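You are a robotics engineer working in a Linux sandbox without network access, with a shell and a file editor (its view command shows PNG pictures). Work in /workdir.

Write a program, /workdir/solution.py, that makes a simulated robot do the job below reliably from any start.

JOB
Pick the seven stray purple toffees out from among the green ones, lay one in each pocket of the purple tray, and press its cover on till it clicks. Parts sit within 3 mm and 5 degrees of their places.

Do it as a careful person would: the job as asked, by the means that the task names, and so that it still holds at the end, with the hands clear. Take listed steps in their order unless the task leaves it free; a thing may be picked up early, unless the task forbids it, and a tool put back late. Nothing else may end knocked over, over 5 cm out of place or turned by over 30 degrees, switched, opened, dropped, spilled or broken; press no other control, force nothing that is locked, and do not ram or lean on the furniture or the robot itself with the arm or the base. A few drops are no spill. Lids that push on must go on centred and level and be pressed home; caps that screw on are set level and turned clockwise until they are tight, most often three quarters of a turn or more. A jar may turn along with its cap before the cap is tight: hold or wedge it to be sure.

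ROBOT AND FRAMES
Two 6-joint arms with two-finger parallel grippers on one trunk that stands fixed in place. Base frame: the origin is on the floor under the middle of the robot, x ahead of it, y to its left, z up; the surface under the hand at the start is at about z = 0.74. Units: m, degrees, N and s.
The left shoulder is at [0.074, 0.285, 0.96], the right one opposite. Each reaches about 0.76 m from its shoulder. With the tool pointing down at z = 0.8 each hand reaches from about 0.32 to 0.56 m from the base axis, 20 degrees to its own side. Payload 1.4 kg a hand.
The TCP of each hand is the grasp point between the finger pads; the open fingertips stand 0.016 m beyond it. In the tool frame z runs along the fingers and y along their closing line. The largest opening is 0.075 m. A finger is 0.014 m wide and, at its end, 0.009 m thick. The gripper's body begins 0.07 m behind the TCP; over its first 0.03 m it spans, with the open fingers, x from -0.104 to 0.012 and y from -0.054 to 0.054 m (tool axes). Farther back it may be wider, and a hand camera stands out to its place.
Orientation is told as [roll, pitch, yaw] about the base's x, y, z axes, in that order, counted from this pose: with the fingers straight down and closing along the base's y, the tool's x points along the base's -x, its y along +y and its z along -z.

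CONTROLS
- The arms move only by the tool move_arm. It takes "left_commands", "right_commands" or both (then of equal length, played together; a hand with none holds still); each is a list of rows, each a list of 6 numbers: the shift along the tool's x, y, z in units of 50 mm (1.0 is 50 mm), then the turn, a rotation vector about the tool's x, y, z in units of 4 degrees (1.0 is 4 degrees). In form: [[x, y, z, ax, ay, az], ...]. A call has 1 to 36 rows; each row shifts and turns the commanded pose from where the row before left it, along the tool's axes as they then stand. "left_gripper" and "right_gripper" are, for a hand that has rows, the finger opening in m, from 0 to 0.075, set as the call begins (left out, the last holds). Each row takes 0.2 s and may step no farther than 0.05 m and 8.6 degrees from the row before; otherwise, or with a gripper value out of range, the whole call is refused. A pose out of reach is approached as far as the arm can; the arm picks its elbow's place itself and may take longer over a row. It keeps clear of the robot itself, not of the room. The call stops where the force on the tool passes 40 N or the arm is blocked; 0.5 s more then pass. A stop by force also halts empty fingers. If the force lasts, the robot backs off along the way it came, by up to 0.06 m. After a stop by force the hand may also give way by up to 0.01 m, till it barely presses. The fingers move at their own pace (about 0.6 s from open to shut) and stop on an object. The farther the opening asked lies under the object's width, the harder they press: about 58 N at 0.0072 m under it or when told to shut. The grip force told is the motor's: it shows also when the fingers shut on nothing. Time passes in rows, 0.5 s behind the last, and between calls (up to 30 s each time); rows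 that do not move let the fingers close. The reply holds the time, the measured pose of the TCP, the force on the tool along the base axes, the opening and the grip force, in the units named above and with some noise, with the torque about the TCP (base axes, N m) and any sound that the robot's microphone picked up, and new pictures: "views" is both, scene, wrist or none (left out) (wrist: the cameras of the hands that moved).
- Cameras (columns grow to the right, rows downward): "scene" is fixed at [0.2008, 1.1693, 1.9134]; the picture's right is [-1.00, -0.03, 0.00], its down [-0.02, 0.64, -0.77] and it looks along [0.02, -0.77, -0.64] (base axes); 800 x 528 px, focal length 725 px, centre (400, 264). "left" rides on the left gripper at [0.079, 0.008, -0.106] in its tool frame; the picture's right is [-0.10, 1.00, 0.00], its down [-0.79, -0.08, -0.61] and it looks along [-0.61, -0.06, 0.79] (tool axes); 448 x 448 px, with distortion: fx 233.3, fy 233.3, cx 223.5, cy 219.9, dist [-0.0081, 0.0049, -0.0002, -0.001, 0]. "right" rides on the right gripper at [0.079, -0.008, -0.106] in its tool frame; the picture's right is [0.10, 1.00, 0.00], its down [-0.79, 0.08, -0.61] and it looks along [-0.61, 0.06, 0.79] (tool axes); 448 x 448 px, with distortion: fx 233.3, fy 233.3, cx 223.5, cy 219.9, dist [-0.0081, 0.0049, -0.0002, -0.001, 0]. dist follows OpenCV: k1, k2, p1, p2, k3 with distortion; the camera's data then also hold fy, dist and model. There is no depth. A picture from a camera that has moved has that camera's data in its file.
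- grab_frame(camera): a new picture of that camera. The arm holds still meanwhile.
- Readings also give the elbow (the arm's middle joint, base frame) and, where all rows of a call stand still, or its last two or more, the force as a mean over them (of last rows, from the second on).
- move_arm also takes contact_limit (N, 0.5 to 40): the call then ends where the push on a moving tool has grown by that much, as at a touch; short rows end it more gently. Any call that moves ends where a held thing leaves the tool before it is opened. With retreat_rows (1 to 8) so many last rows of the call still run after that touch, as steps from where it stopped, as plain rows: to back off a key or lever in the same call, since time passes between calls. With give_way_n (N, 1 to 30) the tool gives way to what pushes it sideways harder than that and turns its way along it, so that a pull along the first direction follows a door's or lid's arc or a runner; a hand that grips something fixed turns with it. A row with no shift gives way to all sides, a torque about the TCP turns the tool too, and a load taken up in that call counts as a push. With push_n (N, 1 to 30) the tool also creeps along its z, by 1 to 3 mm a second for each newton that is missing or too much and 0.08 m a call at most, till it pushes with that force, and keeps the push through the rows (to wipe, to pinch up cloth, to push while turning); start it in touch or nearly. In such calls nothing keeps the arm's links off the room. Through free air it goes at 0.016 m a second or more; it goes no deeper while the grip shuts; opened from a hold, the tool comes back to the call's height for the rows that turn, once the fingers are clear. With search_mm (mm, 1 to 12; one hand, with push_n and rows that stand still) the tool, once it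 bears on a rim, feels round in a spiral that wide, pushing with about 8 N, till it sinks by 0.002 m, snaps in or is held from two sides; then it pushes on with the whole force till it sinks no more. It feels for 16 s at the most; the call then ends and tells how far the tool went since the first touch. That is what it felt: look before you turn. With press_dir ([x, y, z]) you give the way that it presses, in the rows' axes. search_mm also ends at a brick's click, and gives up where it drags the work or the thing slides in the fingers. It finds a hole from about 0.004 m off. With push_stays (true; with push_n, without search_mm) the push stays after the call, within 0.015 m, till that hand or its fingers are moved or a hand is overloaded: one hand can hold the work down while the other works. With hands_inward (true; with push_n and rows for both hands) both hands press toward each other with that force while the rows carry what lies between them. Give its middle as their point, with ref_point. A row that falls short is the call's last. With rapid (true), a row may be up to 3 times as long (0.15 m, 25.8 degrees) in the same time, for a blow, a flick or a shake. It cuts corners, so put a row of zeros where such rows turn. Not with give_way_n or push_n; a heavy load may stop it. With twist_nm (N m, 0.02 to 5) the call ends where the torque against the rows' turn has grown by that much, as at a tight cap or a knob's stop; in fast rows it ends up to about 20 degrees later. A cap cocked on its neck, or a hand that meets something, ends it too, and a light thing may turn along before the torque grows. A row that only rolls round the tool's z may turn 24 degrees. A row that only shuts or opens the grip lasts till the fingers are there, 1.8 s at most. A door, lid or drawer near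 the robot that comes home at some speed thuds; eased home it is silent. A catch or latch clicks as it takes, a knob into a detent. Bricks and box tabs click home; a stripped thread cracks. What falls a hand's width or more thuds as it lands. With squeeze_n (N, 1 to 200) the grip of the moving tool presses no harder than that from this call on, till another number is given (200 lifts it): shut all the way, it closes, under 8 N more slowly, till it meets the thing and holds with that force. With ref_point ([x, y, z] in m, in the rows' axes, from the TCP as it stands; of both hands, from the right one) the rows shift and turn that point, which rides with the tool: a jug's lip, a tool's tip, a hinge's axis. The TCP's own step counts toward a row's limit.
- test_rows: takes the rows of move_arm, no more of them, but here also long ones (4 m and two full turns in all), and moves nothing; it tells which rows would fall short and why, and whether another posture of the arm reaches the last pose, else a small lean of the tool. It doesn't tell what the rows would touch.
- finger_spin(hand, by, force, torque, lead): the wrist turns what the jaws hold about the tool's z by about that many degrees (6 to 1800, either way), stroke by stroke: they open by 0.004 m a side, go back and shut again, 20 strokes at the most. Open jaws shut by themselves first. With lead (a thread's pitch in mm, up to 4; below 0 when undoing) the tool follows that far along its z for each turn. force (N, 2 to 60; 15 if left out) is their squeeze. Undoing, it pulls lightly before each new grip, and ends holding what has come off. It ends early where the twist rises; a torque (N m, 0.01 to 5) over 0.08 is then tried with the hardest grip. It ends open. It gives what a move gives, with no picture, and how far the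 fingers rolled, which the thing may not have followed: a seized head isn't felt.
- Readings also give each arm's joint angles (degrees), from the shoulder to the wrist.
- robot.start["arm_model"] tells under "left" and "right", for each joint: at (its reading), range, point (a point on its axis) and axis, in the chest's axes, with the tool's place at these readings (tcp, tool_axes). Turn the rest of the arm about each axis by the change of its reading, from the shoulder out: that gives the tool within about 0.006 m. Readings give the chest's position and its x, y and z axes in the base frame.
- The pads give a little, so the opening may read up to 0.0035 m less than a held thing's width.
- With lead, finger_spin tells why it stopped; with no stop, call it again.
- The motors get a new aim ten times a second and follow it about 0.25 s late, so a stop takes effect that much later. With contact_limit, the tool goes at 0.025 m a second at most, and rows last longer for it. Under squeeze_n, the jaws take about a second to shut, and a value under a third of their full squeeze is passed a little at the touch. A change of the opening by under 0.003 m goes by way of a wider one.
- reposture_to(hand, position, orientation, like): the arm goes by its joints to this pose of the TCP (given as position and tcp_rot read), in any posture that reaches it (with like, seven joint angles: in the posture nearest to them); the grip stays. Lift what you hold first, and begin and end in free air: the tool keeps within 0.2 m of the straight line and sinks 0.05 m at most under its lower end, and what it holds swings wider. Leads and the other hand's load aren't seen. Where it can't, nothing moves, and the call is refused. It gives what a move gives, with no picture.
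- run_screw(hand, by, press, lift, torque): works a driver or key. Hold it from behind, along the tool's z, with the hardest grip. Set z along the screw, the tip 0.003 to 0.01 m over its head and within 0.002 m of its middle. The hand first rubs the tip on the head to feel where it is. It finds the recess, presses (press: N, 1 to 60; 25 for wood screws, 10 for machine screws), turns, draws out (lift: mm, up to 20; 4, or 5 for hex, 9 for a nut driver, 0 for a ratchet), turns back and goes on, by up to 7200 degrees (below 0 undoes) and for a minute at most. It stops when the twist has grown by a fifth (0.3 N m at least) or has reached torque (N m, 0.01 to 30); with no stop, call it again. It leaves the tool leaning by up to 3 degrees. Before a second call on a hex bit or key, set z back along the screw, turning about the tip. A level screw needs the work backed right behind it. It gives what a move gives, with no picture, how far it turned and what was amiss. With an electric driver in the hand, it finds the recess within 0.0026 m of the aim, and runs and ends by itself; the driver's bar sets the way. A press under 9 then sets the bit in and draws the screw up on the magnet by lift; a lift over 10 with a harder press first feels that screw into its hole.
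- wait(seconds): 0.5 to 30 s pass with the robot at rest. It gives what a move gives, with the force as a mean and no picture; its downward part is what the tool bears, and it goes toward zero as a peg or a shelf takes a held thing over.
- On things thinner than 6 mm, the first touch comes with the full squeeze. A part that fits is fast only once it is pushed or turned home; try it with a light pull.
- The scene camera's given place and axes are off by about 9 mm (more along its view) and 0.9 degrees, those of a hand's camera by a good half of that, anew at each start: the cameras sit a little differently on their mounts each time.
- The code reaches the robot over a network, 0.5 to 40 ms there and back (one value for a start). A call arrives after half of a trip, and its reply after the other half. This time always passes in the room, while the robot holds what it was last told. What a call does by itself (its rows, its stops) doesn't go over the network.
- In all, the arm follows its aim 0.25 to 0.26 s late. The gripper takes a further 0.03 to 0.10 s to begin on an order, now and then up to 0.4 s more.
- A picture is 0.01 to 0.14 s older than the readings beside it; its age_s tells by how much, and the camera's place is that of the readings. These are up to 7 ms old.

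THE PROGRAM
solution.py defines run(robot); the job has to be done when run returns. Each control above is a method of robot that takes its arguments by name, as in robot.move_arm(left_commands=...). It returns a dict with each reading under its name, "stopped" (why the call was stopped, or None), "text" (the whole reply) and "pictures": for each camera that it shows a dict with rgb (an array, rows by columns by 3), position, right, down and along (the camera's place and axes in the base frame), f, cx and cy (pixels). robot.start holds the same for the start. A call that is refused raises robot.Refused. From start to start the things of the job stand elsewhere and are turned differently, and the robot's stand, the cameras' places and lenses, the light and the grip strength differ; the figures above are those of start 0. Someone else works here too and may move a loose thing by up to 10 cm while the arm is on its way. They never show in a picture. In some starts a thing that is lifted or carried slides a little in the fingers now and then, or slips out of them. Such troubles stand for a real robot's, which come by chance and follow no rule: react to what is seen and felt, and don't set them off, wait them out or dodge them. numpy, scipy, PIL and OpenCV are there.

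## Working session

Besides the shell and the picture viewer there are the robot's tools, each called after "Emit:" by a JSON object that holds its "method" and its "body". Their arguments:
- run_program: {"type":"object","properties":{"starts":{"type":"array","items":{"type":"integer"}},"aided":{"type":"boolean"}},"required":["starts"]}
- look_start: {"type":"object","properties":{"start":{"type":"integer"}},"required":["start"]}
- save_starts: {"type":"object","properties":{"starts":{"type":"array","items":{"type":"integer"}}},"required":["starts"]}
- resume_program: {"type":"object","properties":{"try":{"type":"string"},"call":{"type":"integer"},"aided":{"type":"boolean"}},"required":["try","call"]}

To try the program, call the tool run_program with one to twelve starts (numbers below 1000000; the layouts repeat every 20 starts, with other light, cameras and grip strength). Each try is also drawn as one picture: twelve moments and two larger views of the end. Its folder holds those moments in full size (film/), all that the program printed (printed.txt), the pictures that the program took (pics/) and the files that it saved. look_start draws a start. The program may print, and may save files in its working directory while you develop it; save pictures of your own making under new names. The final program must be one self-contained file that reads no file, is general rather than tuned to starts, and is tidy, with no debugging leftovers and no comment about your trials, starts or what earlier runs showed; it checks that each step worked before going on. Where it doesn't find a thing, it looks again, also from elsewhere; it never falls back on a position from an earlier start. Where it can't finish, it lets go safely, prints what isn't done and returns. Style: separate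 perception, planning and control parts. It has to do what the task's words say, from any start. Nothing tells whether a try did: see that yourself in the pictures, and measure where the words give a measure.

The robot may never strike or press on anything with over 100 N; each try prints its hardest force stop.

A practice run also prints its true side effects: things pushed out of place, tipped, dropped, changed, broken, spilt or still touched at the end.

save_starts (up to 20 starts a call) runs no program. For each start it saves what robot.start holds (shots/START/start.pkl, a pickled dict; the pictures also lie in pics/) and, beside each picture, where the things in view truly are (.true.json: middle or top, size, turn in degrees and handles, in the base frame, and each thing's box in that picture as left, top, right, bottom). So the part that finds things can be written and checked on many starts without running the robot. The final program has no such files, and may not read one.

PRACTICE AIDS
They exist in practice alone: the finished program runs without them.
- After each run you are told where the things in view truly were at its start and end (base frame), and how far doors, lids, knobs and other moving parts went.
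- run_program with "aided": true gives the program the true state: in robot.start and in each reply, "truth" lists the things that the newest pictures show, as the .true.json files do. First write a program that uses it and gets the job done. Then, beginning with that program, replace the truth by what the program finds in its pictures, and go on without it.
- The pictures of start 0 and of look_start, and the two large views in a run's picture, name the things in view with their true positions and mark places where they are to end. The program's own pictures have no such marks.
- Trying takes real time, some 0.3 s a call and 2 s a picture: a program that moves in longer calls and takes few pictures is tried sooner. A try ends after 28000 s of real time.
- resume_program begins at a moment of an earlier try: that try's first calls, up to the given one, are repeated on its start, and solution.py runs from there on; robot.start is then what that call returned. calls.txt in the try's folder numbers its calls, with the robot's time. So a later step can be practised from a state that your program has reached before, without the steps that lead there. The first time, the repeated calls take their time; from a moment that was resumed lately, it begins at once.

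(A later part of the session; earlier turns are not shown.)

```bash
cd /workdir; for s in 25 9 10 1; do echo == $s; grep -n -A22 "tray draw [0-9.]* \[" runs/021_start$s/trace.txt | grep -v "steer \[\|toffees" | cut -c1-200 | head -40; done
```

```text
== 25
16:   # tray draw 24.05 [35.97  8.67]
17-16 22.8 persist>draw_tray_out>draw_tray>swing r [0.2883, -0.2845, 0.8173] [2.7, 2.7, 13.1] F[0.9, -0.9, -0.9] w0.0032 g0.0  
18-   # level match_tray 1 [ 240.95 -297.88  740.  ] -76.03 258 370 [-1.49 -2.23 -1.85] True
19-18 24.8 persist>draw_tray_out>draw_tray>go r [0.2905, -0.2856, 0.7814] [2.2, 1.9, 13.6] F[0.4, -0.4, 0.0] w0.0032 g0.1  
20-   # level match_tray 1 [ 240.44 -297.98  740.  ] -76.1 233 370 [-1.28 -2.42 -1.65] True
22-20 26.7 persist>draw_tray_out>draw_tray>steer>nudge r [0.2901, -0.2857, 0.7651] [1.7, 2.0, 14.1] F[-0.9, -0.4, 0.0] w0.0032 g0.0  
23-   # level match_tray 1 [ 240.44 -298.03  740.  ] -76.02 211 370 [-1.31 -2.45 -1.59] True
25-   # draw [50.55 12.19  0.    0.    0.    0.  ] [0. 0. 0.]
26-21 29.5 persist>draw_tray_out>draw_tray>draw>nudge r [0.3126, -0.279, 0.7662] [2.1, 7.7, 14.4] F[-4.7, -2.3, 1.5] w0.0032 g0.0  
27-   # draw [27.95  5.59 -1.2   0.99 -5.53 -0.27] [27.95  5.59 -1.2 ]
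28-23 32.0 persist>draw_tray_out>draw_tray>draw>nudge r [0.3258, -0.2761, 0.7651] [1.6, 5.7, 14.2] F[-4.8, -0.9, 0.4] w0.0032 g0.1  
29-   # draw [14.75  2.69  0.3   1.   -3.56 -0.11] [42.7   8.28 -0.9 ]
30-25 33.9 persist>draw_tray_out>draw_tray>draw>nudge r [0.3514, -0.272, 0.7616] [1.3, 0.0, 14.1] F[-2.2, -0.1, 1.5] w0.0032 g0.2  
31-   # draw [-10.95  -1.51   3.5   -0.12   2.13  -0.01] [31.75  6.77  2.6 ]
32-27 36.5 persist>draw_tray_out>draw_tray>draw r [0.3499, -0.2728, 0.7618] [0.9, 0.0, 14.3] F[-0.7, 0.7, 1.0] w0.0032 g0.1  
33-29 38.6 persist>draw_tray_out>draw_tray>rise r [0.3495, -0.2733, 0.823] [1.0, 0.3, 14.2] F[0.6, -0.4, -1.5] w0.0032 g0.0  
34-33 42.0 persist>draw_tray_out>inspect_tray>look_at>swing r [0.3244, -0.2814, 0.8642] [1.1, 17.1, 3.4] F[-1.0, 0.7, 0.1] w0.0032 g0.1  
35-   # level match_tray 1 [ 276.72 -290.9   740.  ] -76.96 156 370 [-2.13 -2.85 -4.32] False
36-35 43.7 persist>draw_tray_out>inspect_tray>locate_tray>look_at>swing r [0.3228, -0.2832, 0.9157] [1.1, 17.5, 3.1] F[0.7, 0.1, -0.1] w0.0032 g0.0  
37-   # level match_tray 1 [ 290.54 -288.73  740.  ] -76.88 321 370 [-2.39 -2.65 -4.16] True
38-37 46.5 persist>draw_tray_out>inspect_tray>look_at>swing r [0.3464, -0.2806, 0.8624] [2.4, 22.9, 3.7] F[-1.1, -0.2, 0.7] w0.0032 g0.0  
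== 9
21:   # tray draw 23.39 [36.82 -3.64]
22-19 23.7 persist>draw_tray_out>draw_tray>swing r [0.2807, -0.2365, 0.8182] [0.7, 0.5, -5.6] F[1.1, -0.1, 0.1] w0.0019 g0.0  
23-20 24.4 persist>draw_tray_out>draw_tray>swing r [0.2807, -0.2365, 0.8182] [0.7, 0.5, -5.6] F[0.6, -0.2, -0.5] w0.0019 g0.1  
24-   # level match_tray 1 [ 235.24 -228.16  740.  ] -95.6 256 370 [-0.92 -0.2  -1.86] True
25-22 26.4 persist>draw_tray_out>draw_tray>go r [0.2841, -0.234, 0.7808] [0.6, 0.8, -5.5] F[0.1, -0.3, -0.1] w0.0019 g0.0  
26-   # level match_tray 1 [ 234.49 -227.9   740.  ] -95.53 223 370 [-0.89 -0.39 -1.89] True
28-24 28.2 persist>draw_tray_out>draw_tray>steer>nudge r [0.2868, -0.2326, 0.7658] [0.7, 0.5, -5.5] F[-0.2, -0.1, 0.1] w0.0019 g0.0  
29-   # level match_tray 1 [ 234.37 -228.02  740.  ] -95.57 210 370 [-0.93 -0.36 -2.07] True
31-   # draw [51.75 -5.12  0.    0.    0.    0.  ] [0. 0. 0.]
32-25 31.0 persist>draw_tray_out>draw_tray>draw>nudge r [0.309, -0.2369, 0.7655] [0.3, 6.1, -5.6] F[-4.8, 0.8, 1.1] w0.0015 g0.4  
33-   # draw [29.45 -0.82  0.3  -0.14 -5.61  0.08] [29.45 -0.82  0.3 ]
34-27 33.5 persist>draw_tray_out>draw_tray>draw>nudge r [0.326, -0.2383, 0.7638] [0.6, 3.4, -5.3] F[-5.1, -0.4, 1.2] w0.0015 g0.1  
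35-   # draw [12.55  0.58  2.1  -0.08 -2.91 -0.11] [42.   -0.24  2.4 ]
36-29 35.4 persist>draw_tray_out>draw_tray>draw>nudge r [0.3415, -0.238, 0.7631] [0.8, 0.2, -5.3] F[0.4, 1.9, 0.0] w0.0015 g0.1  
37-   # draw [-6.25 -0.32  3.6  -0.09  1.21 -0.3 ] [35.74 -0.55  6.  ]
38-32 39.0 persist>draw_tray_out>draw_tray>draw r [0.3428, -0.2367, 0.7621] [0.9, -0.6, -5.1] F[-1.2, -0.8, 0.5] w0.0017 g0.2  
39-34 41.0 persist>draw_tray_out>draw_tray>rise r [0.3417, -0.2381, 0.8228] [1.0, -0.3, -5.2] F[-1.2, 0.3, -1.6] w0.0019 g0.0  
40-37 44.0 persist>draw_tray_out>inspect_tray>look_at>swing r [0.309, -0.2194, 0.8596] [0.9, 15.1, 18.0] F[-1.3, -0.8, 0.3] w0.0036 g0.0  
41-   # level match_tray 1 [ 279.25 -234.45  740.  ] -95.22 315 370 [-0.72 -0.42 -2.45] True
42-   # seated [ -6. -12.   0.] 0.0
43-   # POCKETS [0, 1, 2, 3, 5, 6] [] [4]
== 10
15:   # tray draw 25.47 [36.99 -0.82]
16-15 22.0 persist>draw_tray_out>draw_tray>swing r [0.2798, -0.2837, 0.8192] [-0.2, 3.5, -1.2] F[2.0, -0.3, 0.0] w0.0024 g0.1  
17-   # level match_tray 1 [ 227.39 -280.96  740.  ] -91.32 248 370 [ 0.63 -2.99 -2.33] True
18-17 24.0 persist>draw_tray_out>draw_tray>go r [0.2789, -0.282, 0.7816] [-0.6, 3.0, -1.2] F[-0.3, 0.4, 0.3] w0.0024 g0.0  
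19-   # level match_tray 1 [ 227.19 -281.17  740.  ] -91.39 229 370 [ 0.76 -3.14 -1.97] True
21-19 26.0 persist>draw_tray_out>draw_tray>steer>nudge r [0.2771, -0.2828, 0.7649] [-1.1, 2.9, -1.7] F[1.9, -1.2, -0.4] w0.0024 g0.1  
22-20 26.7 persist>draw_tray_out>draw_tray>steer>nudge r [0.2771, -0.2828, 0.7649] [-1.1, 2.9, -1.7] F[0.8, 0.2, 0.4] w0.0024 g0.1  
23-   # level match_tray 1 [ 226.93 -281.1   740.  ] -91.42 213 370 [ 0.75 -3.14 -1.79] True
25-   # draw [51.99 -1.15  0.    0.    0.    0.  ] [0. 0. 0.]
26-21 29.6 persist>draw_tray_out>draw_tray>draw>nudge r [0.3003, -0.283, 0.7664] [-1.6, 8.5, -1.6] F[-7.1, 0.0, 3.0] w0.0023 g0.0  
27-   # draw [28.79 -0.75 -1.6   0.34 -5.61 -0.15] [28.79 -0.75 -1.6 ]
28-23 32.1 persist>draw_tray_out>draw_tray>draw>nudge r [0.3157, -0.2841, 0.7644] [-1.0, 6.5, -1.6] F[-8.1, 0.0, 2.5] w0.0024 g0.4  
29-   # draw [ 9.29  0.05  1.5  -0.18 -2.7  -0.09] [38.07 -0.69 -0.1 ]
30-26 34.5 persist>draw_tray_out>draw_tray>draw>nudge r [0.3247, -0.2845, 0.7626] [-1.1, 4.0, -1.7] F[-4.1, 0.3, 1.4] w0.0023 g0.0  
31-   # draw [ 4.49  0.45  2.4  -0.03 -1.1   0.  ] [42.56 -0.24  2.3 ]
32-28 36.2 persist>draw_tray_out>draw_tray>draw>nudge r [0.3353, -0.2832, 0.7622] [-1.2, 1.4, -1.6] F[1.9, -0.1, -1.4] w0.0023 g0.1  
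33-   # draw [-6.61  0.05  3.1   0.05  1.6   0.1 ] [35.95 -0.18  5.4 ]
34-31 39.8 persist>draw_tray_out>draw_tray>draw r [0.3348, -0.2829, 0.7619] [-1.3, 1.3, -1.6] F[3.0, -2.0, 0.3] w0.0023 g0.1  
35-33 41.9 persist>draw_tray_out>draw_tray>rise r [0.3318, -0.2829, 0.8228] [-1.3, 1.6, -1.5] F[0.1, -0.2, -1.3] w0.0024 g0.1  
36-36 44.5 persist>draw_tray_out>inspect_tray>look_at>swing r [0.3061, -0.2795, 0.8593] [-1.1, 17.8, 4.1] F[-1.8, 0.1, 0.2] w0.0046 g0.0  
37-   # level match_tray 1 [ 273.13 -282.54  740.  ] -91.79 329 370 [-0.14 -3.27 -5.65] True
== 1
14:   # tray draw 44.85 [25.14 -0.83]
15-14 18.9 persist>draw_tray_out>draw_tray>swing r [0.298, -0.2419, 0.8154] [1.2, 1.1, -1.8] F[2.6, 0.7, -1.1] w0.0023 g0.0  
16-   # level match_tray 1 [ 251.17 -238.69  740.  ] -91.5 263 370 [-1.76  0.18 -2.01] True
17-16 20.9 persist>draw_tray_out>draw_tray>go r [0.3018, -0.2395, 0.7818] [1.6, 0.0, -1.4] F[0.1, 0.1, 1.1] w0.0023 g0.1  
18-   # level match_tray 1 [ 250.81 -238.84  740.  ] -91.4 237 370 [-1.85  0.02 -1.39] True
20-18 23.0 persist>draw_tray_out>draw_tray>steer>nudge r [0.3014, -0.2406, 0.7647] [1.6, 0.3, -1.6] F[-0.8, 0.1, 0.4] w0.0023 g0.1  
21-   # level match_tray 1 [ 251.03 -239.51  740.  ] -91.67 214 370 [-1.92  0.09 -1.58] True
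23-   # draw [40.13 -1.33  0.    0.    0.    0.  ] [0. 0. 0.]
24-19 25.4 persist>draw_tray_out>draw_tray>draw>nudge r [0.3181, -0.2429, 0.7647] [1.3, 5.3, -1.6] F[-4.2, 0.2, 1.9] w0.0023 g0.1  
25-   # draw [23.33  0.87 -0.1   0.16 -5.01 -0.01] [23.33  0.87 -0.1 ]
26-21 27.7 persist>draw_tray_out>draw_tray>draw>nudge r [0.3306, -0.2421, 0.7636] [1.8, 3.1, -1.4] F[-5.2, 1.7, -2.3] w0.0023 g0.1  
27-   # draw [10.63  0.17  1.2  -0.17 -2.8  -0.2 ] [33.96  1.04  1.1 ]
28-23 29.6 persist>draw_tray_out>draw_tray>draw>nudge r [0.3394, -0.2419, 0.7618] [1.8, 0.8, -1.5] F[-6.5, -0.6, 1.6] w0.0023 g0.1  
29-   # draw [ 1.93 -0.13  2.8  -0.11 -0.4  -0.1 ] [35.89  0.92  3.9 ]
30-25 31.1 persist>draw_tray_out>draw_tray>draw>nudge r [0.3442, -0.2408, 0.7632] [1.6, -0.1, -1.4] F[1.2, 0.0, -1.9] w0.0023 g0.3  
31-   # draw [-3.67 -0.13  1.7  -0.08  0.6  -0.  ] [32.22  0.79  5.6 ]
32-28 34.6 persist>draw_tray_out>draw_tray>draw r [0.3437, -0.2428, 0.7626] [1.8, 0.3, -1.4] F[-1.9, -0.6, 0.9] w0.0023 g0.0  
33-30 36.7 persist>draw_tray_out>draw_tray>rise r [0.3439, -0.2432, 0.8249] [1.8, 0.6, -1.5] F[1.6, 0.9, -1.9] w0.0023 g0.0  
34-33 39.8 persist>draw_tray_out>inspect_tray>look_at>swing r [0.3227, -0.2309, 0.8697] [2.1, 14.7, 15.7] F[-1.5, -0.2, 0.6] w0.0029 g0.1  
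35-   # level match_tray 1 [ 279.09 -239.7   740.  ] -91.58 338 370 [-1.38 -0.4  -2.72] True
36-   # POCKETS [0, 1, 2, 3, 4, 5, 6] [] []
```

```bash
cd /workdir; cat dev/ov.sh dev/tr.sh; dev/ov.sh 021_start2 170 | head -150
```

```text
#!/bin/bash
# ov.sh RUN : overview
awk '/^[0-9]/{n=$1} /NEXT|# plan|# slide|draw|RELEASED|CENTRE|recover>rise|# places|POCKETS/{ if ($0 ~ /^[0-9]/) { if ($0 ~ /recover/) print n, "RECOVER"} else print n, $0}' /workdir/runs/$1/trace.txt | sed -E 's/np.float64//g; s/ +/ /g; s/# //; s/\[ /[/g' | cut -c1-${2:-120}
#!/bin/bash
# tr.sh RUN from to : compact trace between call numbers
awk -v a=$2 -v b=$3 '/^[0-9]/{on=($1>=a&&$1<=b)} on' /workdir/runs/$1/trace.txt | sed -E 's/fill_tray>|move_on>|<genexpr>>|close_tray>|>follow|>swing|fill_pocket>//g; s/ +/ /g; s/\[ /[/g; s/ \]/]/g; s/ F\[[^]]*\]/&/' | cut -c1-${4:-170}
10 POCKETS [0, 1, 2, 3, 4, 5, 6] [] []
10 tray draw 62.23 False
14 NEXT [244.06 -3.3 750.63] 169.47 0
17 plan right 74 16 cost 12.5 grip 12.2 w 0.042 lean -15 tilt -14 wall 3.7 nb 2.4
51 RELEASED 0
52 NEXT [327.25 -49.05 748.53] 98.23 0
55 plan right 39 16 cost 25.9 grip 20.1 w 0.035500000000000004 lean 8 tilt 14 wall 5.1 nb -1.0
55 NEXT [314.5 95.22 756.7 ] 135.54 0
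58 plan right 65 16 cost 9.0 grip 3.2 w 0.042 lean 8 tilt 0 wall 77.2 nb 9.1
95 RELEASED 6
96 NEXT [222.69 156.39 758.39] 173.67 0
99 plan right 50 16 cost 14.8 grip 8.8 w 0.042 lean -0 tilt -14 wall 10.1 nb 2.1
144 RELEASED 5
145 NEXT [395.51 40.07 752.83] 3.07 0
151 plan right 84 16 cost 15.4 grip 9.2 w 0.038 lean -5 tilt 14 wall 5.1 nb 8.2
190 RELEASED 4
191 NEXT [394.58 164.66 754.23] 9.81 0
195 plan right 52 16 None
195 NEXT [311.53 203.78 755.84] 169.5 0
197 plan right 12 16 None
197 NEXT [310.95 -45.09 748.53] 97.42 1
199 plan right 28 24 None
212 places [(8, [70, -85], 75), (12, [70, -85], 165), (11, [70, -85], 120), (8, [70, -85], 30), (14, [-20, -10], 0), (15, [-20, -10], 135), (17, [25, 90], 150)]
215 plan left 71 48 cost 24.3 grip 14.9 w 0.035500000000000004 lean -0 tilt 14 wall 3.8 nb 3.5
232 RECOVER
240 POCKETS [1, 2, 3] [0, 4, 5, 6] []
240 tray draw 61.45 False
245 NEXT [326.89 194.37 754.67] 170.23 1
247 plan right 13 24 None
253 places [(15, [80, -85], 0), (15, [40, 90], 135), (10, [80, -85], 45), (11, [80, -85], 135), (13, [-10, -10], 0), (9, [-10, -10], 90), (17, [-10, 0], 135)]
255 plan left 13 48 cost 12.0 grip 1.9 w 0.042 lean -10 tilt 0 wall 13.6 nb 6.2
282 NEXT [299.5 82.92 752. ] 179.99 0
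290 plan right 69 16 cost 7.5 grip 6.5 w 0.042 lean -10 tilt 9 wall 84.6 nb 1.7
301 RECOVER
304 POCKETS [1, 2, 3] [0, 4, 5, 6] []
304 tray draw 61.39 False
310 NEXT [319.74 79.65 754.9 ] 6.96 1
314 POCKETS [1, 2, 3] [0, 4, 5, 6] []
314 tray draw 61.38 False
319 NEXT [397.14 150.79 753.23] 10.08 1
321 plan right 50 24 None
328 places [(8, [75, -85], 15), (9, [75, -85], 90), (13, [75, -85], 150), (12, [35, 90], 135)]
330 plan left 50 48 cost 9.7 grip 1.9 w 0.042 lean -10 tilt 0 wall 9.0 nb 8.2
356 NEXT [232.36 -1.83 752. ] 105.41 0
363 plan right 77 16 cost 9.8 grip 9.8 w 0.038 lean -10 tilt -14 wall 33.4 nb 3.1
406 RELEASED 3
407 NEXT [325.58 -51.86 749.98] 98.23 2
410 plan right 65 24 cost 22.6 grip 22.5 w 0.035500000000000004 lean -10 tilt 14 wall 5.2 nb -0.0
463 RELEASED 1
464 NEXT [323.27 80.15 755.1 ] 7.11 2
470 POCKETS [2] [0, 1, 3, 4, 5, 6] []
470 tray draw 62.91 False
476 NEXT [319.84 79.81 755.19] 7.72 3
481 POCKETS [2] [0, 1, 3, 4, 5, 6] []
481 tray draw 62.54 False
505 NEXT [318.71 78.63 750.95] 10.19 4
507 plan right 79 24 cost 9.9 grip 8.0 w 0.042 lean -5 tilt 14 wall 74.8 nb 5.3
516 RECOVER
519 POCKETS [2] [0, 1, 3, 4, 5, 6] []
519 tray draw 62.59 False
545 NEXT [318.55 78.62 752.64] 9.78 5
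548 plan right 81 24 cost 12.4 grip 10.8 w 0.042 lean -10 tilt 5 wall 79.0 nb 5.2
555 RECOVER
558 POCKETS [2] [0, 1, 3, 4, 5, 6] []
558 tray draw 62.43 False
564 NEXT [319.37 79.92 753.31] 6.35 6
570 POCKETS [2] [0, 1, 3, 4, 5, 6] []
570 tray draw 62.9 False
575 NEXT [320.44 79.13 754.32] 7.07 7
577 plan right 81 24 cost 15.8 grip 14.9 w 0.038 lean -15 tilt 0 wall 83.2 nb 2.3
584 RECOVER
588 POCKETS [2] [0, 1, 3, 4, 5, 6] []
588 tray draw 62.87 False
592 NEXT [320.5 79.95 755.04] 7.92 8
595 plan right 83 24 cost 20.5 grip 19.1 w 0.038 lean -10 tilt 14 wall 78.0 nb 10.5
602 RECOVER
606 POCKETS [2] [0, 1, 3, 4, 5, 6] []
606 tray draw 62.67 False
611 NEXT [320.09 79.56 754.42] 7.36 9
614 slide right [-7. 7.]
619 draw [-7. 7. 0. 0. 0. 0.] [0. 0. 0.]
621 draw [-4.6 4.4 -0.2 0.01 -0.1 -0. ] [-4.6 4.4 -0.2]
623 draw [1.3 -2.5 0.3 -0.21 0.07 -0.18] [-3.3 1.9 0.1]
627 NEXT [320.05 82.51 749.67] 7.59 10
631 plan right 78 24 cost 34.6 grip 33.0 w 0.042 lean -10 tilt 14 wall 72.5 nb 5.2
667 RELEASED 2
672 POCKETS [] [0, 1, 2, 3, 4, 5, 6] []
674 POCKETS [] [0, 1, 2, 3, 4, 5, 6] []
674 CENTRE 5
696 CENTRE 2
723 POCKETS [] [0, 1, 2, 3, 4, 5, 6] []
735 RECOVER
752 RECOVER
769 RECOVER
```

```bash
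cd /workdir; dev/tr.sh 021_start2 215 314 200; grep -n "stopped\|force on the tool\|blocked" runs/021_start2/trace.txt | cut -c1-260
```

```text
215 266.3 persist>bring_nearer>plan>examine>look_at l [0.3472, -0.0897, 0.8291] [0.2, -2.8, -53.4] F[-1.5, 1.9, 0.3] w0.0046 g0.0 
 # bin score 22.02
 # toffees [([339, -79, 753], 0.97)]
 # level match_bin 2 [343.8 39.93 740.] -89.28 84 272 [-0.02 2.2 -6.43] True
 # bin score 43.44
 # toffees [([339, -78, 750], 0.97)]
 # level match_bin 2 [344.33 40.01 740.] -89.37 85 272 [0.1 2.15 -6.5] True
 # toffees [([340, -78, 750], 0.94)]
 # plan left 71 48 cost 24.3 grip 14.9 w 0.035500000000000004 lean -0 tilt 14 wall 3.8 nb 3.5
217 271.1 persist>bring_nearer>pick l [0.3384, -0.0753, 0.83] [-15.3, -0.6, 7.5] F[0.3, -1.3, 0.2] w0.0353 g0.1 
 # toffee [341.31 -77.58 752.01] 98.13 0.83
219 273.0 persist>bring_nearer>pick>go l [0.3412, -0.0757, 0.8] [-15.9, -1.1, 8.1] F[0.6, 0.6, 0.3] w0.0353 g0.0 
 # toffee [339.83 -78.05 751.94] 97.88 0.81
 # steer [-1.67 -0.2 -8.5 -0.06 0.15 -0.2]
221 274.7 persist>bring_nearer>pick>steer>nudge l [0.3401, -0.0749, 0.7912] [-15.9, -0.8, 8.1] F[-0.5, 0.7, 1.2] w0.0353 g0.1 
 # toffee [339.06 -78.37 751.92] 97.43 0.92
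 # steer [-1.32 -1.31 0.27 -0.02 -0.15 -0.66]
223 276.2 persist>bring_nearer>pick>steer>nudge l [0.3394, -0.0757, 0.7907] [-15.9, -0.9, 7.8] F[-1.1, 0.4, 0.6] w0.0353 g0.0 
 # toffee [338.18 -79.25 752.31] 97.5 0.97
 # steer [-1.5 -1.39 1.17 -0.03 -0.05 -0.28]
225 277.7 persist>bring_nearer>pick>steer>nudge l [0.3383, -0.0767, 0.7905] [-15.9, -0.9, 7.5] F[-0.2, 1.6, -0.8] w0.0353 g0.0 
 # toffee [337.92 -79.78 751.7] 96.86 0.92
 # steer [-0.64 -0.92 0.76 -0.02 -0.06 -0.63]
 # toffee [337.93 -79.79 751.68] 96.85 0.92
 # steer [-0.63 -0.93 -9.26 -0.02 -0.06 -0.63]
227 279.4 persist>bring_nearer>pick>steer>nudge l [0.3393, -0.078, 0.7837] [-16.1, -1.1, 7.2] F[0.3, -0.3, 1.0] w0.0353 g0.0 
 # toffee [337.64 -79.85 751.53] 96.8 0.92
 # steer [-1.92 0.31 -2.61 0.16 0.16 -0.38]
229 280.9 persist>bring_nearer>pick>steer>nudge l [0.3376, -0.0773, 0.7798] [-16.2, -0.9, 6.5] F[-1.5, 1.2, -0.5] w0.0353 g0.0 
 # toffee [337.44 -79.21 752.54] 97.64 0.97
 # steer [-0.45 0.25 2.3 0.29 -0.05 1.15]
 # toffee [337.44 -79.2 752.55] 97.63 0.97
 # steer [-0.44 0.25 -6.69 0.29 -0.05 1.15]
231 282.4 persist>bring_nearer>pick>reach_down>steer>nudge l [0.3357, -0.0766, 0.7738] [-16.0, -1.0, 7.2] F[-2.1, 3.1, 0.8] w0.0353 g0.0 
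 # toffee [334.77 -77.21 758.18] 97.29 0.44
 # toffees [([335, -77, 758], 0.42)]
232 283.8 persist>recover>rise l [0.3343, -0.0753, 0.8352] [-15.6, -0.6, 7.2] F[-0.1, 0.1, -1.0] w0.0353 g0.1 
234 286.9 persist>inspect_tray>look_at>work_with l [0.3209, 0.1474, 0.9553] [-0.3, -12.1, -29.8] F[1.5, -0.6, -0.7] w0.0353 g0.0 
237 290.7 persist>inspect_tray>look_at>work_with l [0.2821, 0.3997, 0.9854] [0.9, -2.2, 0.1] F[0.7, 0.0, -1.6] w0.0353 g0.0 
240 293.4 persist>inspect_tray>look_at r [0.3088, -0.2867, 0.8738] [-0.8, 9.5, 3.2] F[0.8, -0.3, 0.2] w0.0033 g0.2 
 # level match_tray 1 [264.41 -291.93 740.] -91.62 244 370 [1.44 4.78 1.76] True
 # seated [-0.25 0.25 0.] 0.95
 # OFFSET 0 [-0.25 1.5 0.]
 # seated [-0.25 0. 1.5] 0.95
 # OFFSET 4 [0.25 0.25 1.5]
 # seated [-0.75 0. 1.5] 0.95
 # OFFSET 5 [0.25 1.98 3.]
 # seated [-0.25 0. 1.5] 0.96
 # OFFSET 6 [-0.75 0.75 0.75]
 # POCKETS [1, 2, 3] [0, 4, 5, 6] []
 # toffees [([299, -335, 765], 0.61), ([302, -293, 759], 0.75), ([301, -251, 769], 0.69), ([234, -227, 765], 0.72)]
 # tray draw 61.45 False
242 299.6 persist>survey>locate_bin>look_at r [0.3118, -0.0109, 0.9251] [-1.4, -5.0, 49.8] F[-0.3, -1.2, -0.2] w0.0033 g0.0 
243 300.3 persist>survey>locate_bin>look_at r [0.3118, -0.0109, 0.9251] [-1.4, -5.0, 49.8] F[-0.9, -0.5, -0.4] w0.0033 g0.0 
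 # bin score 46.51
 # toffees [([331, -49, 755], 0.97), ([337, 196, 756], 0.92)]
 # level match_bin 3 [332.3 65.61 740.] -88.5 170 272 [0.62 5.46 -5.06] True
 # bin score 74.8
 # toffees [([331, -53, 749], 1.0), ([337, 191, 747], 0.92)]
 # level match_bin 3 [332.23 65.54 740.] -88.5 171 272 [0.62 5.49 -5.03] True
 # toffees [([331, -53, 749], 1.0), ([336, 191, 747], 0.92)]
245 306.4 persist>survey>look_at r [0.3106, 0.0946, 0.9161] [-1.0, -15.4, 58.2] F[-1.3, -1.6, -0.8] w0.0033 g0.1 
 # toffees [([397, 151, 754], 0.92), ([327, 194, 755], 0.97)]
 # NEXT [326.89 194.37 754.67] 170.23 1
247 309.6 persist>plan>examine>look_at r [0.3188, 0.1786, 0.8513] [-0.7, -25.4, 61.7] F[-1.0, -0.6, 0.2] w0.0033 g0.1 
 # bin score 13.73
 # toffees [([319, 194, 762], 0.94), ([388, 151, 760], 0.83)]
 # level match_bin 3 [310.29 73.16 740.] -89.96 75 272 [0.67 6.02 -14.74] True
 # bin score 33.04
 # toffees [([388, 150, 750], 0.83), ([319, 193, 752], 0.94)]
 # level match_bin 3 [309.5 72.92 740.] -90.01 76 272 [0.8 6.08 -14.87] True
 # toffees [([318, 193, 752], 0.94)]
 # plan right 13 24 None
248 316.5 persist>bring_nearer>look_into_bin>look_at>work_with r [0.3206, -0.3811, 0.9627] [-2.6, -5.6, 0.2] F[1.9, 1.0, -0.5] w0.0033 g0.0 
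250 319.6 persist>bring_nearer>look_into_bin>look_at>work_with l [0.3199, 0.1513, 0.9573] [-0.1, -12.1, -30.1] F[3.7, -0.4, -0.1] w0.0353 g0.0 
253 322.9 persist>bring_nearer>look_into_bin>look_at l [0.3542, 0.0129, 0.9057] [-0.2, -2.4, -44.4] F[-0.8, 1.6, -0.3] w0.0032 g0.0 
 # bin score 36.87
 # toffees [([413, 119, 749], 0.94), ([337, -78, 747], 0.94)]
 # level match_bin 3 [338.56 56.44 740.] -90.47 104 272 [1.87 2.72 -12.57] True
 # bin score 51.21
 # toffees [([415, 123, 748], 0.97), ([339, -73, 739], 0.92)]
 # level match_bin 3 [339.74 57.68 740.] -90.69 109 272 [2.3 2.8 -12.49] True
 # places [(15, [80, -85], 0), (15, [40, 90], 135), (10, [80, -85], 45), (11, [80, -85], 135), (13, [-10, -10], 0), (9, [-10, -10], 90), (17, [-10, 0], 135)]
255 335.4 persist>bring_nearer>plan>examine>look_at l [0.3562, 0.1792, 0.8403] [-2.0, -2.1, -22.0] F[1.8, -0.5, -1.0] w0.0032 g0.0 
 # bin score 13.44
 # toffees [([337, 172, 740], 0.94)]
 # level match_bin 2 [318.39 48.03 740.] -88.94 75 272 [-1.48 4.99 -6.17] True
 # bin score 28.06
 # toffees [([332, 167, 748], 0.97), ([325, -75, 747], 0.75)]
 # level match_bin 3 [328.04 47.44 740.] -88.94 92 272 [-1.16 3.28 -1.8] True
 # toffees [([334, 167, 752], 1.0)]
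 # plan left 13 48 cost 12.0 grip 1.9 w 0.042 lean -10 tilt 0 wall 13.6 nb 6.2
257 341.1 persist>bring_nearer>pick l [0.3347, 0.1764, 0.8266] [3.0, 10.5, -98.7] F[0.2, 0.5, -0.8] w0.0423 g0.1 
258 341.8 persist>bring_nearer>pick l [0.3347, 0.1764, 0.8266] [3.0, 10.5, -98.7] F[1.2, -0.4, -0.5] w0.0423 g0.0 
 # toffee [333.48 159.38 754.59] 169.63 0.83
260 343.9 persist>bring_nearer>pick>go l [0.3351, 0.1696, 0.7937] [3.4, 10.2, -99.5] F[-3.5, 2.2, 1.7] w0.0423 g0.1 
261 344.6 persist>bring_nearer>pick>go l [0.3354, 0.1688, 0.7939] [3.5, 10.2, -99.6] F[0.0, 1.3, 0.6] w0.0423 g0.1 
262 345.4 persist>bring_nearer>pick>go l [0.3354, 0.1688, 0.7939] [3.5, 10.2, -99.6] F[0.0, 0.5, 0.2] w0.0423 g0.1 
 # toffee [334.72 159.02 755.1] 169.79 0.81
 # steer [0.79 -1.65 -7.5 0.03 -0.04 -0.]
264 346.9 persist>bring_nearer>pick>steer>nudge l [0.3356, 0.1677, 0.7864] [3.3, 10.3, -99.7] F[0.6, 0.9, 0.2] w0.0423 g0.0 
 # toffee [335.13 159.11 755.08] 169.81 0.75
 # steer [0.99 -0.46 -0.01 -0.1 -0.21 0.09]
 # toffee [335.13 159.11 755.08] 169.81 0.75
 # steer [0.99 -0.45 -10.01 -0.1 -0.21 0.09]
266 348.6 persist>bring_nearer>pick>steer>nudge l [0.3372, 0.1666, 0.7768] [3.4, 10.2, -99.7] F[-0.6, 0.1, 0.3] w0.0423 g0.0 
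 # toffee [335.49 159.53 755.32] 169.77 0.81
 # steer [-0.24 1.06 -0.17 0.01 -0.13 0.07]
 # toffee [335.5 159.57 755.36] 169.77 0.78
 # steer [-0.23 1.1 -9.14 0.01 -0.13 0.07]
268 350.3 persist>bring_nearer>pick>reach_down>steer>nudge l [0.3381, 0.166, 0.7671] [3.6, 10.1, -99.6] F[-0.4, 0.1, 1.1] w0.0423 g0.1 
 # toffee [335.84 159.41 755.19] 169.7 0.72
 # steer [-0.78 1.54 0.4 0.13 0.04 -0.07]
270 353.6 persist>bring_nearer>pick>grip l [0.3373, 0.1659, 0.7664] [3.9, 10.3, -99.6] F[0.6, 0.6, 0.1] w0.0305 g17.4 
 # toffee [335.73 158.47 754.43] 169.48 0.75
 # grip [-0.16 -7.62 10.14] planned [-0. -8.26 10.5]
272 355.7 persist>bring_nearer>pick>rise l [0.3378, 0.1669, 0.8314] [3.6, 10.5, -99.6] F[0.3, -0.1, -0.7] w0.0305 g16.9 
 # held 0.98 0.86 0.88
274 357.7 persist>bring_nearer l [0.332, 0.077, 0.8325] [3.4, 8.8, -90.2] F[-1.5, 1.4, 0.0] w0.0305 g17.0 
275 358.4 persist>bring_nearer l [0.332, 0.077, 0.8325] [3.4, 8.8, -90.2] F[-1.3, 1.1, 0.3] w0.0305 g17.8 
 # held 0.98 0.86 0.88
 # bin score 39.98
 # toffees [([405, 115, 751], 0.97), ([332, 23, 754], 0.56)]
 # level match_bin 3 [337.45 39.01 740.] -89.15 139 272 [0.63 1.29 -4.28] True
 # bin score 63.35
 # toffees [([409, 115, 753], 0.97), ([336, 24, 753], 0.53)]
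 # level match_bin 2 [338.62 38.84 740.] -89.16 139 272 [0.92 0.96 -4.36] True
276 361.3 persist>bring_nearer>set_down>go l [0.33, 0.0589, 0.7877] [0.5, 9.0, -88.7] F[-0.9, 3.0, 0.9] w0.0305 g17.1 
278 363.1 persist>bring_nearer>set_down>nudge l [0.331, 0.0531, 0.7722] [1.3, 8.0, -88.7] F[4.4, -3.9, 1.7] w0.0303 g18.0 
280 365.1 persist>bring_nearer>set_down>release>grip l [0.3295, 0.0539, 0.7702] [1.1, 8.4, -88.8] F[0.1, -1.0, 0.6] w0.0374 g0.2 
282 367.2 persist>bring_nearer>set_down>release>rise l [0.3281, 0.0555, 0.8313] [0.9, 8.7, -88.9] F[-0.8, 0.7, -0.8] w0.0374 g0.0 
 # NEXT [299.5 82.92 752.] 179.99 0
284 370.3 persist>plan>examine>look_at>work_with l [0.3212, 0.1499, 0.9532] [-0.5, -10.9, -30.1] F[2.1, -0.9, -1.8] w0.0374 g0.2 
286 373.3 persist>plan>examine>look_at>work_with l [0.2825, 0.4013, 0.9808] [-0.3, -1.1, 0.1] F[2.2, 0.5, 0.6] w0.0374 g0.0 
289 379.4 persist>plan>examine>look_at r [0.3104, 0.0972, 0.8574] [-0.8, -6.4, 58.1] F[-1.6, -1.7, -0.3] w0.0033 g0.1 
290 380.1 persist>plan>examine>look_at r [0.3104, 0.0973, 0.8574] [-0.8, -6.4, 58.1] F[-1.5, -1.6, -0.9] w0.0033 g0.0 
 # bin score 22.61
 # toffees [([397, 148, 741], 0.86), ([319, 76, 747], 0.56)]
 # level match_bin 3 [311.62 60.27 740.] -88.66 81 272 [1.37 5.95 -15.41] True
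 # bin score 37.22
 # toffees [([396, 148, 740], 0.83), ([319, 77, 744], 0.5)]
 # level match_bin 2 [311.41 60.35 740.] -88.68 81 272 [1.43 5.98 -15.39] True
 # toffees [([318, 77, 747], 0.56)]
 # plan right 69 16 cost 7.5 grip 6.5 w 0.042 lean -10 tilt 9 wall 84.6 nb 1.7
292 384.6 persist>pick r [0.3158, 0.0746, 0.8356] [-13.6, 7.0, 96.5] F[0.2, 0.4, -1.1] w0.0425 g0.0 
 # toffee [316.84 78.81 743.75] 5.86 0.56
 # toffees [([317, 79, 744], 0.56)]
294 386.9 persist>pick>go r [0.315, 0.08, 0.7997] [-14.1, 6.1, 95.2] F[-1.1, -2.5, -0.2] w0.0425 g0.0 
295 387.6 persist>pick>go r [0.315, 0.08, 0.7997] [-14.1, 6.1, 95.2] F[-1.1, -2.3, -0.3] w0.0425 g0.0 
 # toffee [316.8 78.79 742.33] 6.57 0.56
 # toffees [([317, 79, 742], 0.56)]
 # steer [0.2 0.36 -9.56 -0.2 0.13 0.66]
297 389.4 persist>pick>steer>nudge r [0.3152, 0.08, 0.7901] [-13.9, 6.4, 95.8] F[-1.5, -1.5, 1.1] w0.0425 g0.1 
298 390.1 persist>pick>steer>nudge r [0.3152, 0.0801, 0.7901] [-13.9, 6.4, 95.8] F[-0.7, -1.8, 0.8] w0.0425 g0.0 
 # toffee [317.11 78.19 742.72] 6.86 0.56
 # toffees [([317, 78, 743], 0.56)]
 # steer [0.3 -0.35 0.44 0.07 -0.08 0.36]
 # toffee [317.1 78.17 742.74] 6.85 0.56
 # toffees [([317, 78, 743], 0.56)]
 # steer [0.3 -0.37 -9.53 0.07 -0.08 0.36]
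300 392.0 persist>pick>steer>nudge r [0.3156, 0.0799, 0.7814] [-14.0, 6.3, 95.9] F[-0.2, -0.2, 1.1] w0.0425 g0.0 
 # toffee [317.48 78.01 743.03] 6.29 0.53
 # toffees [([318, 78, 743], 0.5)]
301 393.4 persist>recover>rise r [0.315, 0.0775, 0.844] [-13.6, 6.9, 96.1] F[-1.0, -2.1, -1.3] w0.0425 g0.0 
304 398.4 persist>inspect_tray>look_at r [0.308, -0.2918, 0.881] [-1.7, 9.6, 2.3] F[1.0, -0.4, 0.2] w0.004 g0.2 
 # level match_tray 1 [264.57 -292.58 740.] -91.81 246 370 [1.38 4.92 1.1] True
 # seated [0. 0. 0.] 0.95
 # OFFSET 0 [-0.25 1.5 0.]
 # seated [0. 0.25 -0.75] 0.96
 # OFFSET 4 [0.24 0.5 0.75]
 # seated [0. 0. -0.75] 0.94
 # OFFSET 5 [0.25 1.98 2.25]
 # seated [0. 0. 0.] 0.96
 # OFFSET 6 [-0.75 0.75 0.75]
 # POCKETS [1, 2, 3] [0, 4, 5, 6] []
 # toffees [([299, -336, 768], 0.67), ([301, -252, 768], 0.78), ([302, -294, 759], 0.78), ([234, -234, 783], 0.92)]
 # tray draw 61.39 False
306 404.1 persist>survey>locate_bin>look_at r [0.2884, -0.0184, 0.9238] [-1.4, -5.1, 51.8] F[-1.3, -2.1, -1.0] w0.004 g0.0 
 # bin score 54.75
 # toffees [([331, -50, 754], 1.0)]
 # level match_bin 2 [331.8 65.48 740.] -88.43 177 272 [0.74 5.42 -5.07] True
 # bin score 79.96
 # toffees [([331, -52, 749], 0.97)]
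 # level match_bin 2 [331.83 65.45 740.] -88.43 177 272 [0.72 5.42 -5.08] True
 # toffees [([331, -52, 749], 0.97)]
308 409.7 persist>survey>look_at r [0.3093, 0.0956, 0.9165] [-1.0, -15.6, 58.4] F[1.6, 1.3, 0.8] w0.004 g0.0 
309 410.5 persist>survey>look_at r [0.3097, 0.095, 0.9167] [-1.0, -15.6, 58.4] F[-0.7, -2.2, -0.6] w0.004 g0.0 
310 411.2 persist>survey>look_at r [0.3097, 0.095, 0.9167] [-1.0, -15.6, 58.4] F[-1.4, -1.9, -0.9] w0.004 g0.2 
 # toffees [([397, 150, 754], 0.94), ([320, 80, 755], 0.58)]
 # NEXT [319.74 79.65 754.9] 6.96 1
312 413.5 persist>plan>examine>look_at r [0.3276, 0.0927, 0.8505] [-0.7, -5.9, 55.8] F[-3.2, -2.8, -0.7] w0.004 g0.1 
 # bin score 31.99
 # toffees [([323, 78, 752], 0.53)]
 # level match_bin 1 [326.66 69.92 740.] -88.65 100 272 [0.37 5.18 -7.03] True
 # bin score 46.78
 # toffees [([323, 78, 751], 0.53)]
 # level match_bin 1 [326.92 69.62 740.] -88.66 101 272 [0.29 5.14 -7.1] True
 # toffees [([323, 77, 751], 0.5)]
314 418.8 persist>inspect_tray>look_at r [0.3066, -0.2918, 0.8728] [-0.5, 10.3, 2.4] F[1.6, 0.0, -0.3] w0.004 g0.2 
 # level match_tray 1 [264.6 -293.41 740.] -91.85 247 370 [1.48 4.83 1.48] True
 # seated [0. 0. 0.] 0.94
 # OFFSET 0 [-0.25 1.5 0.]
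 # seated [0. -0.25 0.] 0.95
 # OFFSET 4 [0.25 0.25 0.75]
 # seated [0. -0.25 0.] 0.94
 # OFFSET 5 [0.26 1.73 2.25]
 # seated [0. 0. 0.] 0.95
 # OFFSET 6 [-0.75 0.75 0.75]
 # POCKETS [1, 2, 3] [0, 4, 5, 6] []
 # toffees [([299, -337, 765], 0.61), ([302, -253, 767], 0.75), ([302, -296, 762], 0.72), ([234, -229, 764], 0.78)]
 # tray draw 61.38 False
1398:691 950.7 persist>centre_toffees>centre_toffee>steer>nudge r [0.3041, -0.2928, 0.7753] [-1.4, -0.1, -1.9] F[2.8, -0.6, -0.6] w0.0281 g0.0 stopped in row 1 (right hand): the held thing left the tool; the commanded pose is now the measured one 
1399:692 951.4 persist>centre_toffees>centre_toffee>steer>nudge r [0.3051, -0.2927, 0.7747] [-1.2, -0.4, -2.2] F[-0.7, -0.2, 0.3] w0.0247 g0.2 stopped in row 1 (right hand): the held thing left the tool; the commanded pose is now the measured one 
1494:732 1001.0 persist>take_cover>steer>nudge r [0.5714, -0.2432, 0.7955] [-3.8, -5.7, 37.2] F[-10.5, -1.2, 0.0] w0.034 g0.1 stopped in row 1 (right hand): the force on the tool passed its limit at 40 N (the readings are from after the stop); the commanded po
1499:735 1003.6 persist>recover>rise r [0.5701, -0.2439, 0.795] [-3.7, -5.4, 37.1] F[-10.2, -1.4, 0.6] w0.0343 g0.0 stopped in row 2 (right hand): the force on the tool passed its limit at 40 N (the readings are from after the stop); the commanded pose is now 
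1507:745 1013.9 persist>take_cover>steer>nudge r [0.5793, -0.2433, 0.8028] [-4.7, -7.4, 37.0] F[-5.4, -2.2, -0.7] w0.034 g0.0 stopped in row 2 (right hand): the force on the tool passed its limit at 40 N (the readings are from after the stop); the commanded po
1512:748 1016.4 persist>take_cover>steer>nudge r [0.57, -0.2457, 0.794] [-3.8, -5.6, 36.7] F[7.2, 0.6, 0.9] w0.034 g0.1 stopped in row 2 (right hand): the force on the tool passed its limit at 40 N (the readings are from after the stop); the commanded pose is 
1518:752 1020.1 persist>recover>rise r [0.5795, -0.2429, 0.8022] [-4.8, -7.4, 37.0] F[-3.6, -0.6, 0.0] w0.0342 g0.1 stopped in row 2 (right hand): the force on the tool passed its limit at 40 N (the readings are from after the stop); the commanded pose is now 
1529:764 1031.6 persist>take_cover>steer>nudge r [0.5803, -0.2509, 0.8044] [-4.9, -8.3, 36.2] F[5.6, 0.7, -2.8] w0.0335 g0.1 stopped in row 2 (right hand): the force on the tool passed its limit at 40 N (the readings are from after the stop); the commanded pos
1536:769 1036.2 persist>recover>rise r [0.5939, -0.25, 0.8177] [-6.3, -10.9, 36.4] F[7.8, 0.5, -1.1] w0.0335 g0.1 stopped in row 2 (right hand): the force on the tool passed its limit at 40 N (the readings are from after the stop); the commanded pose is now th
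```

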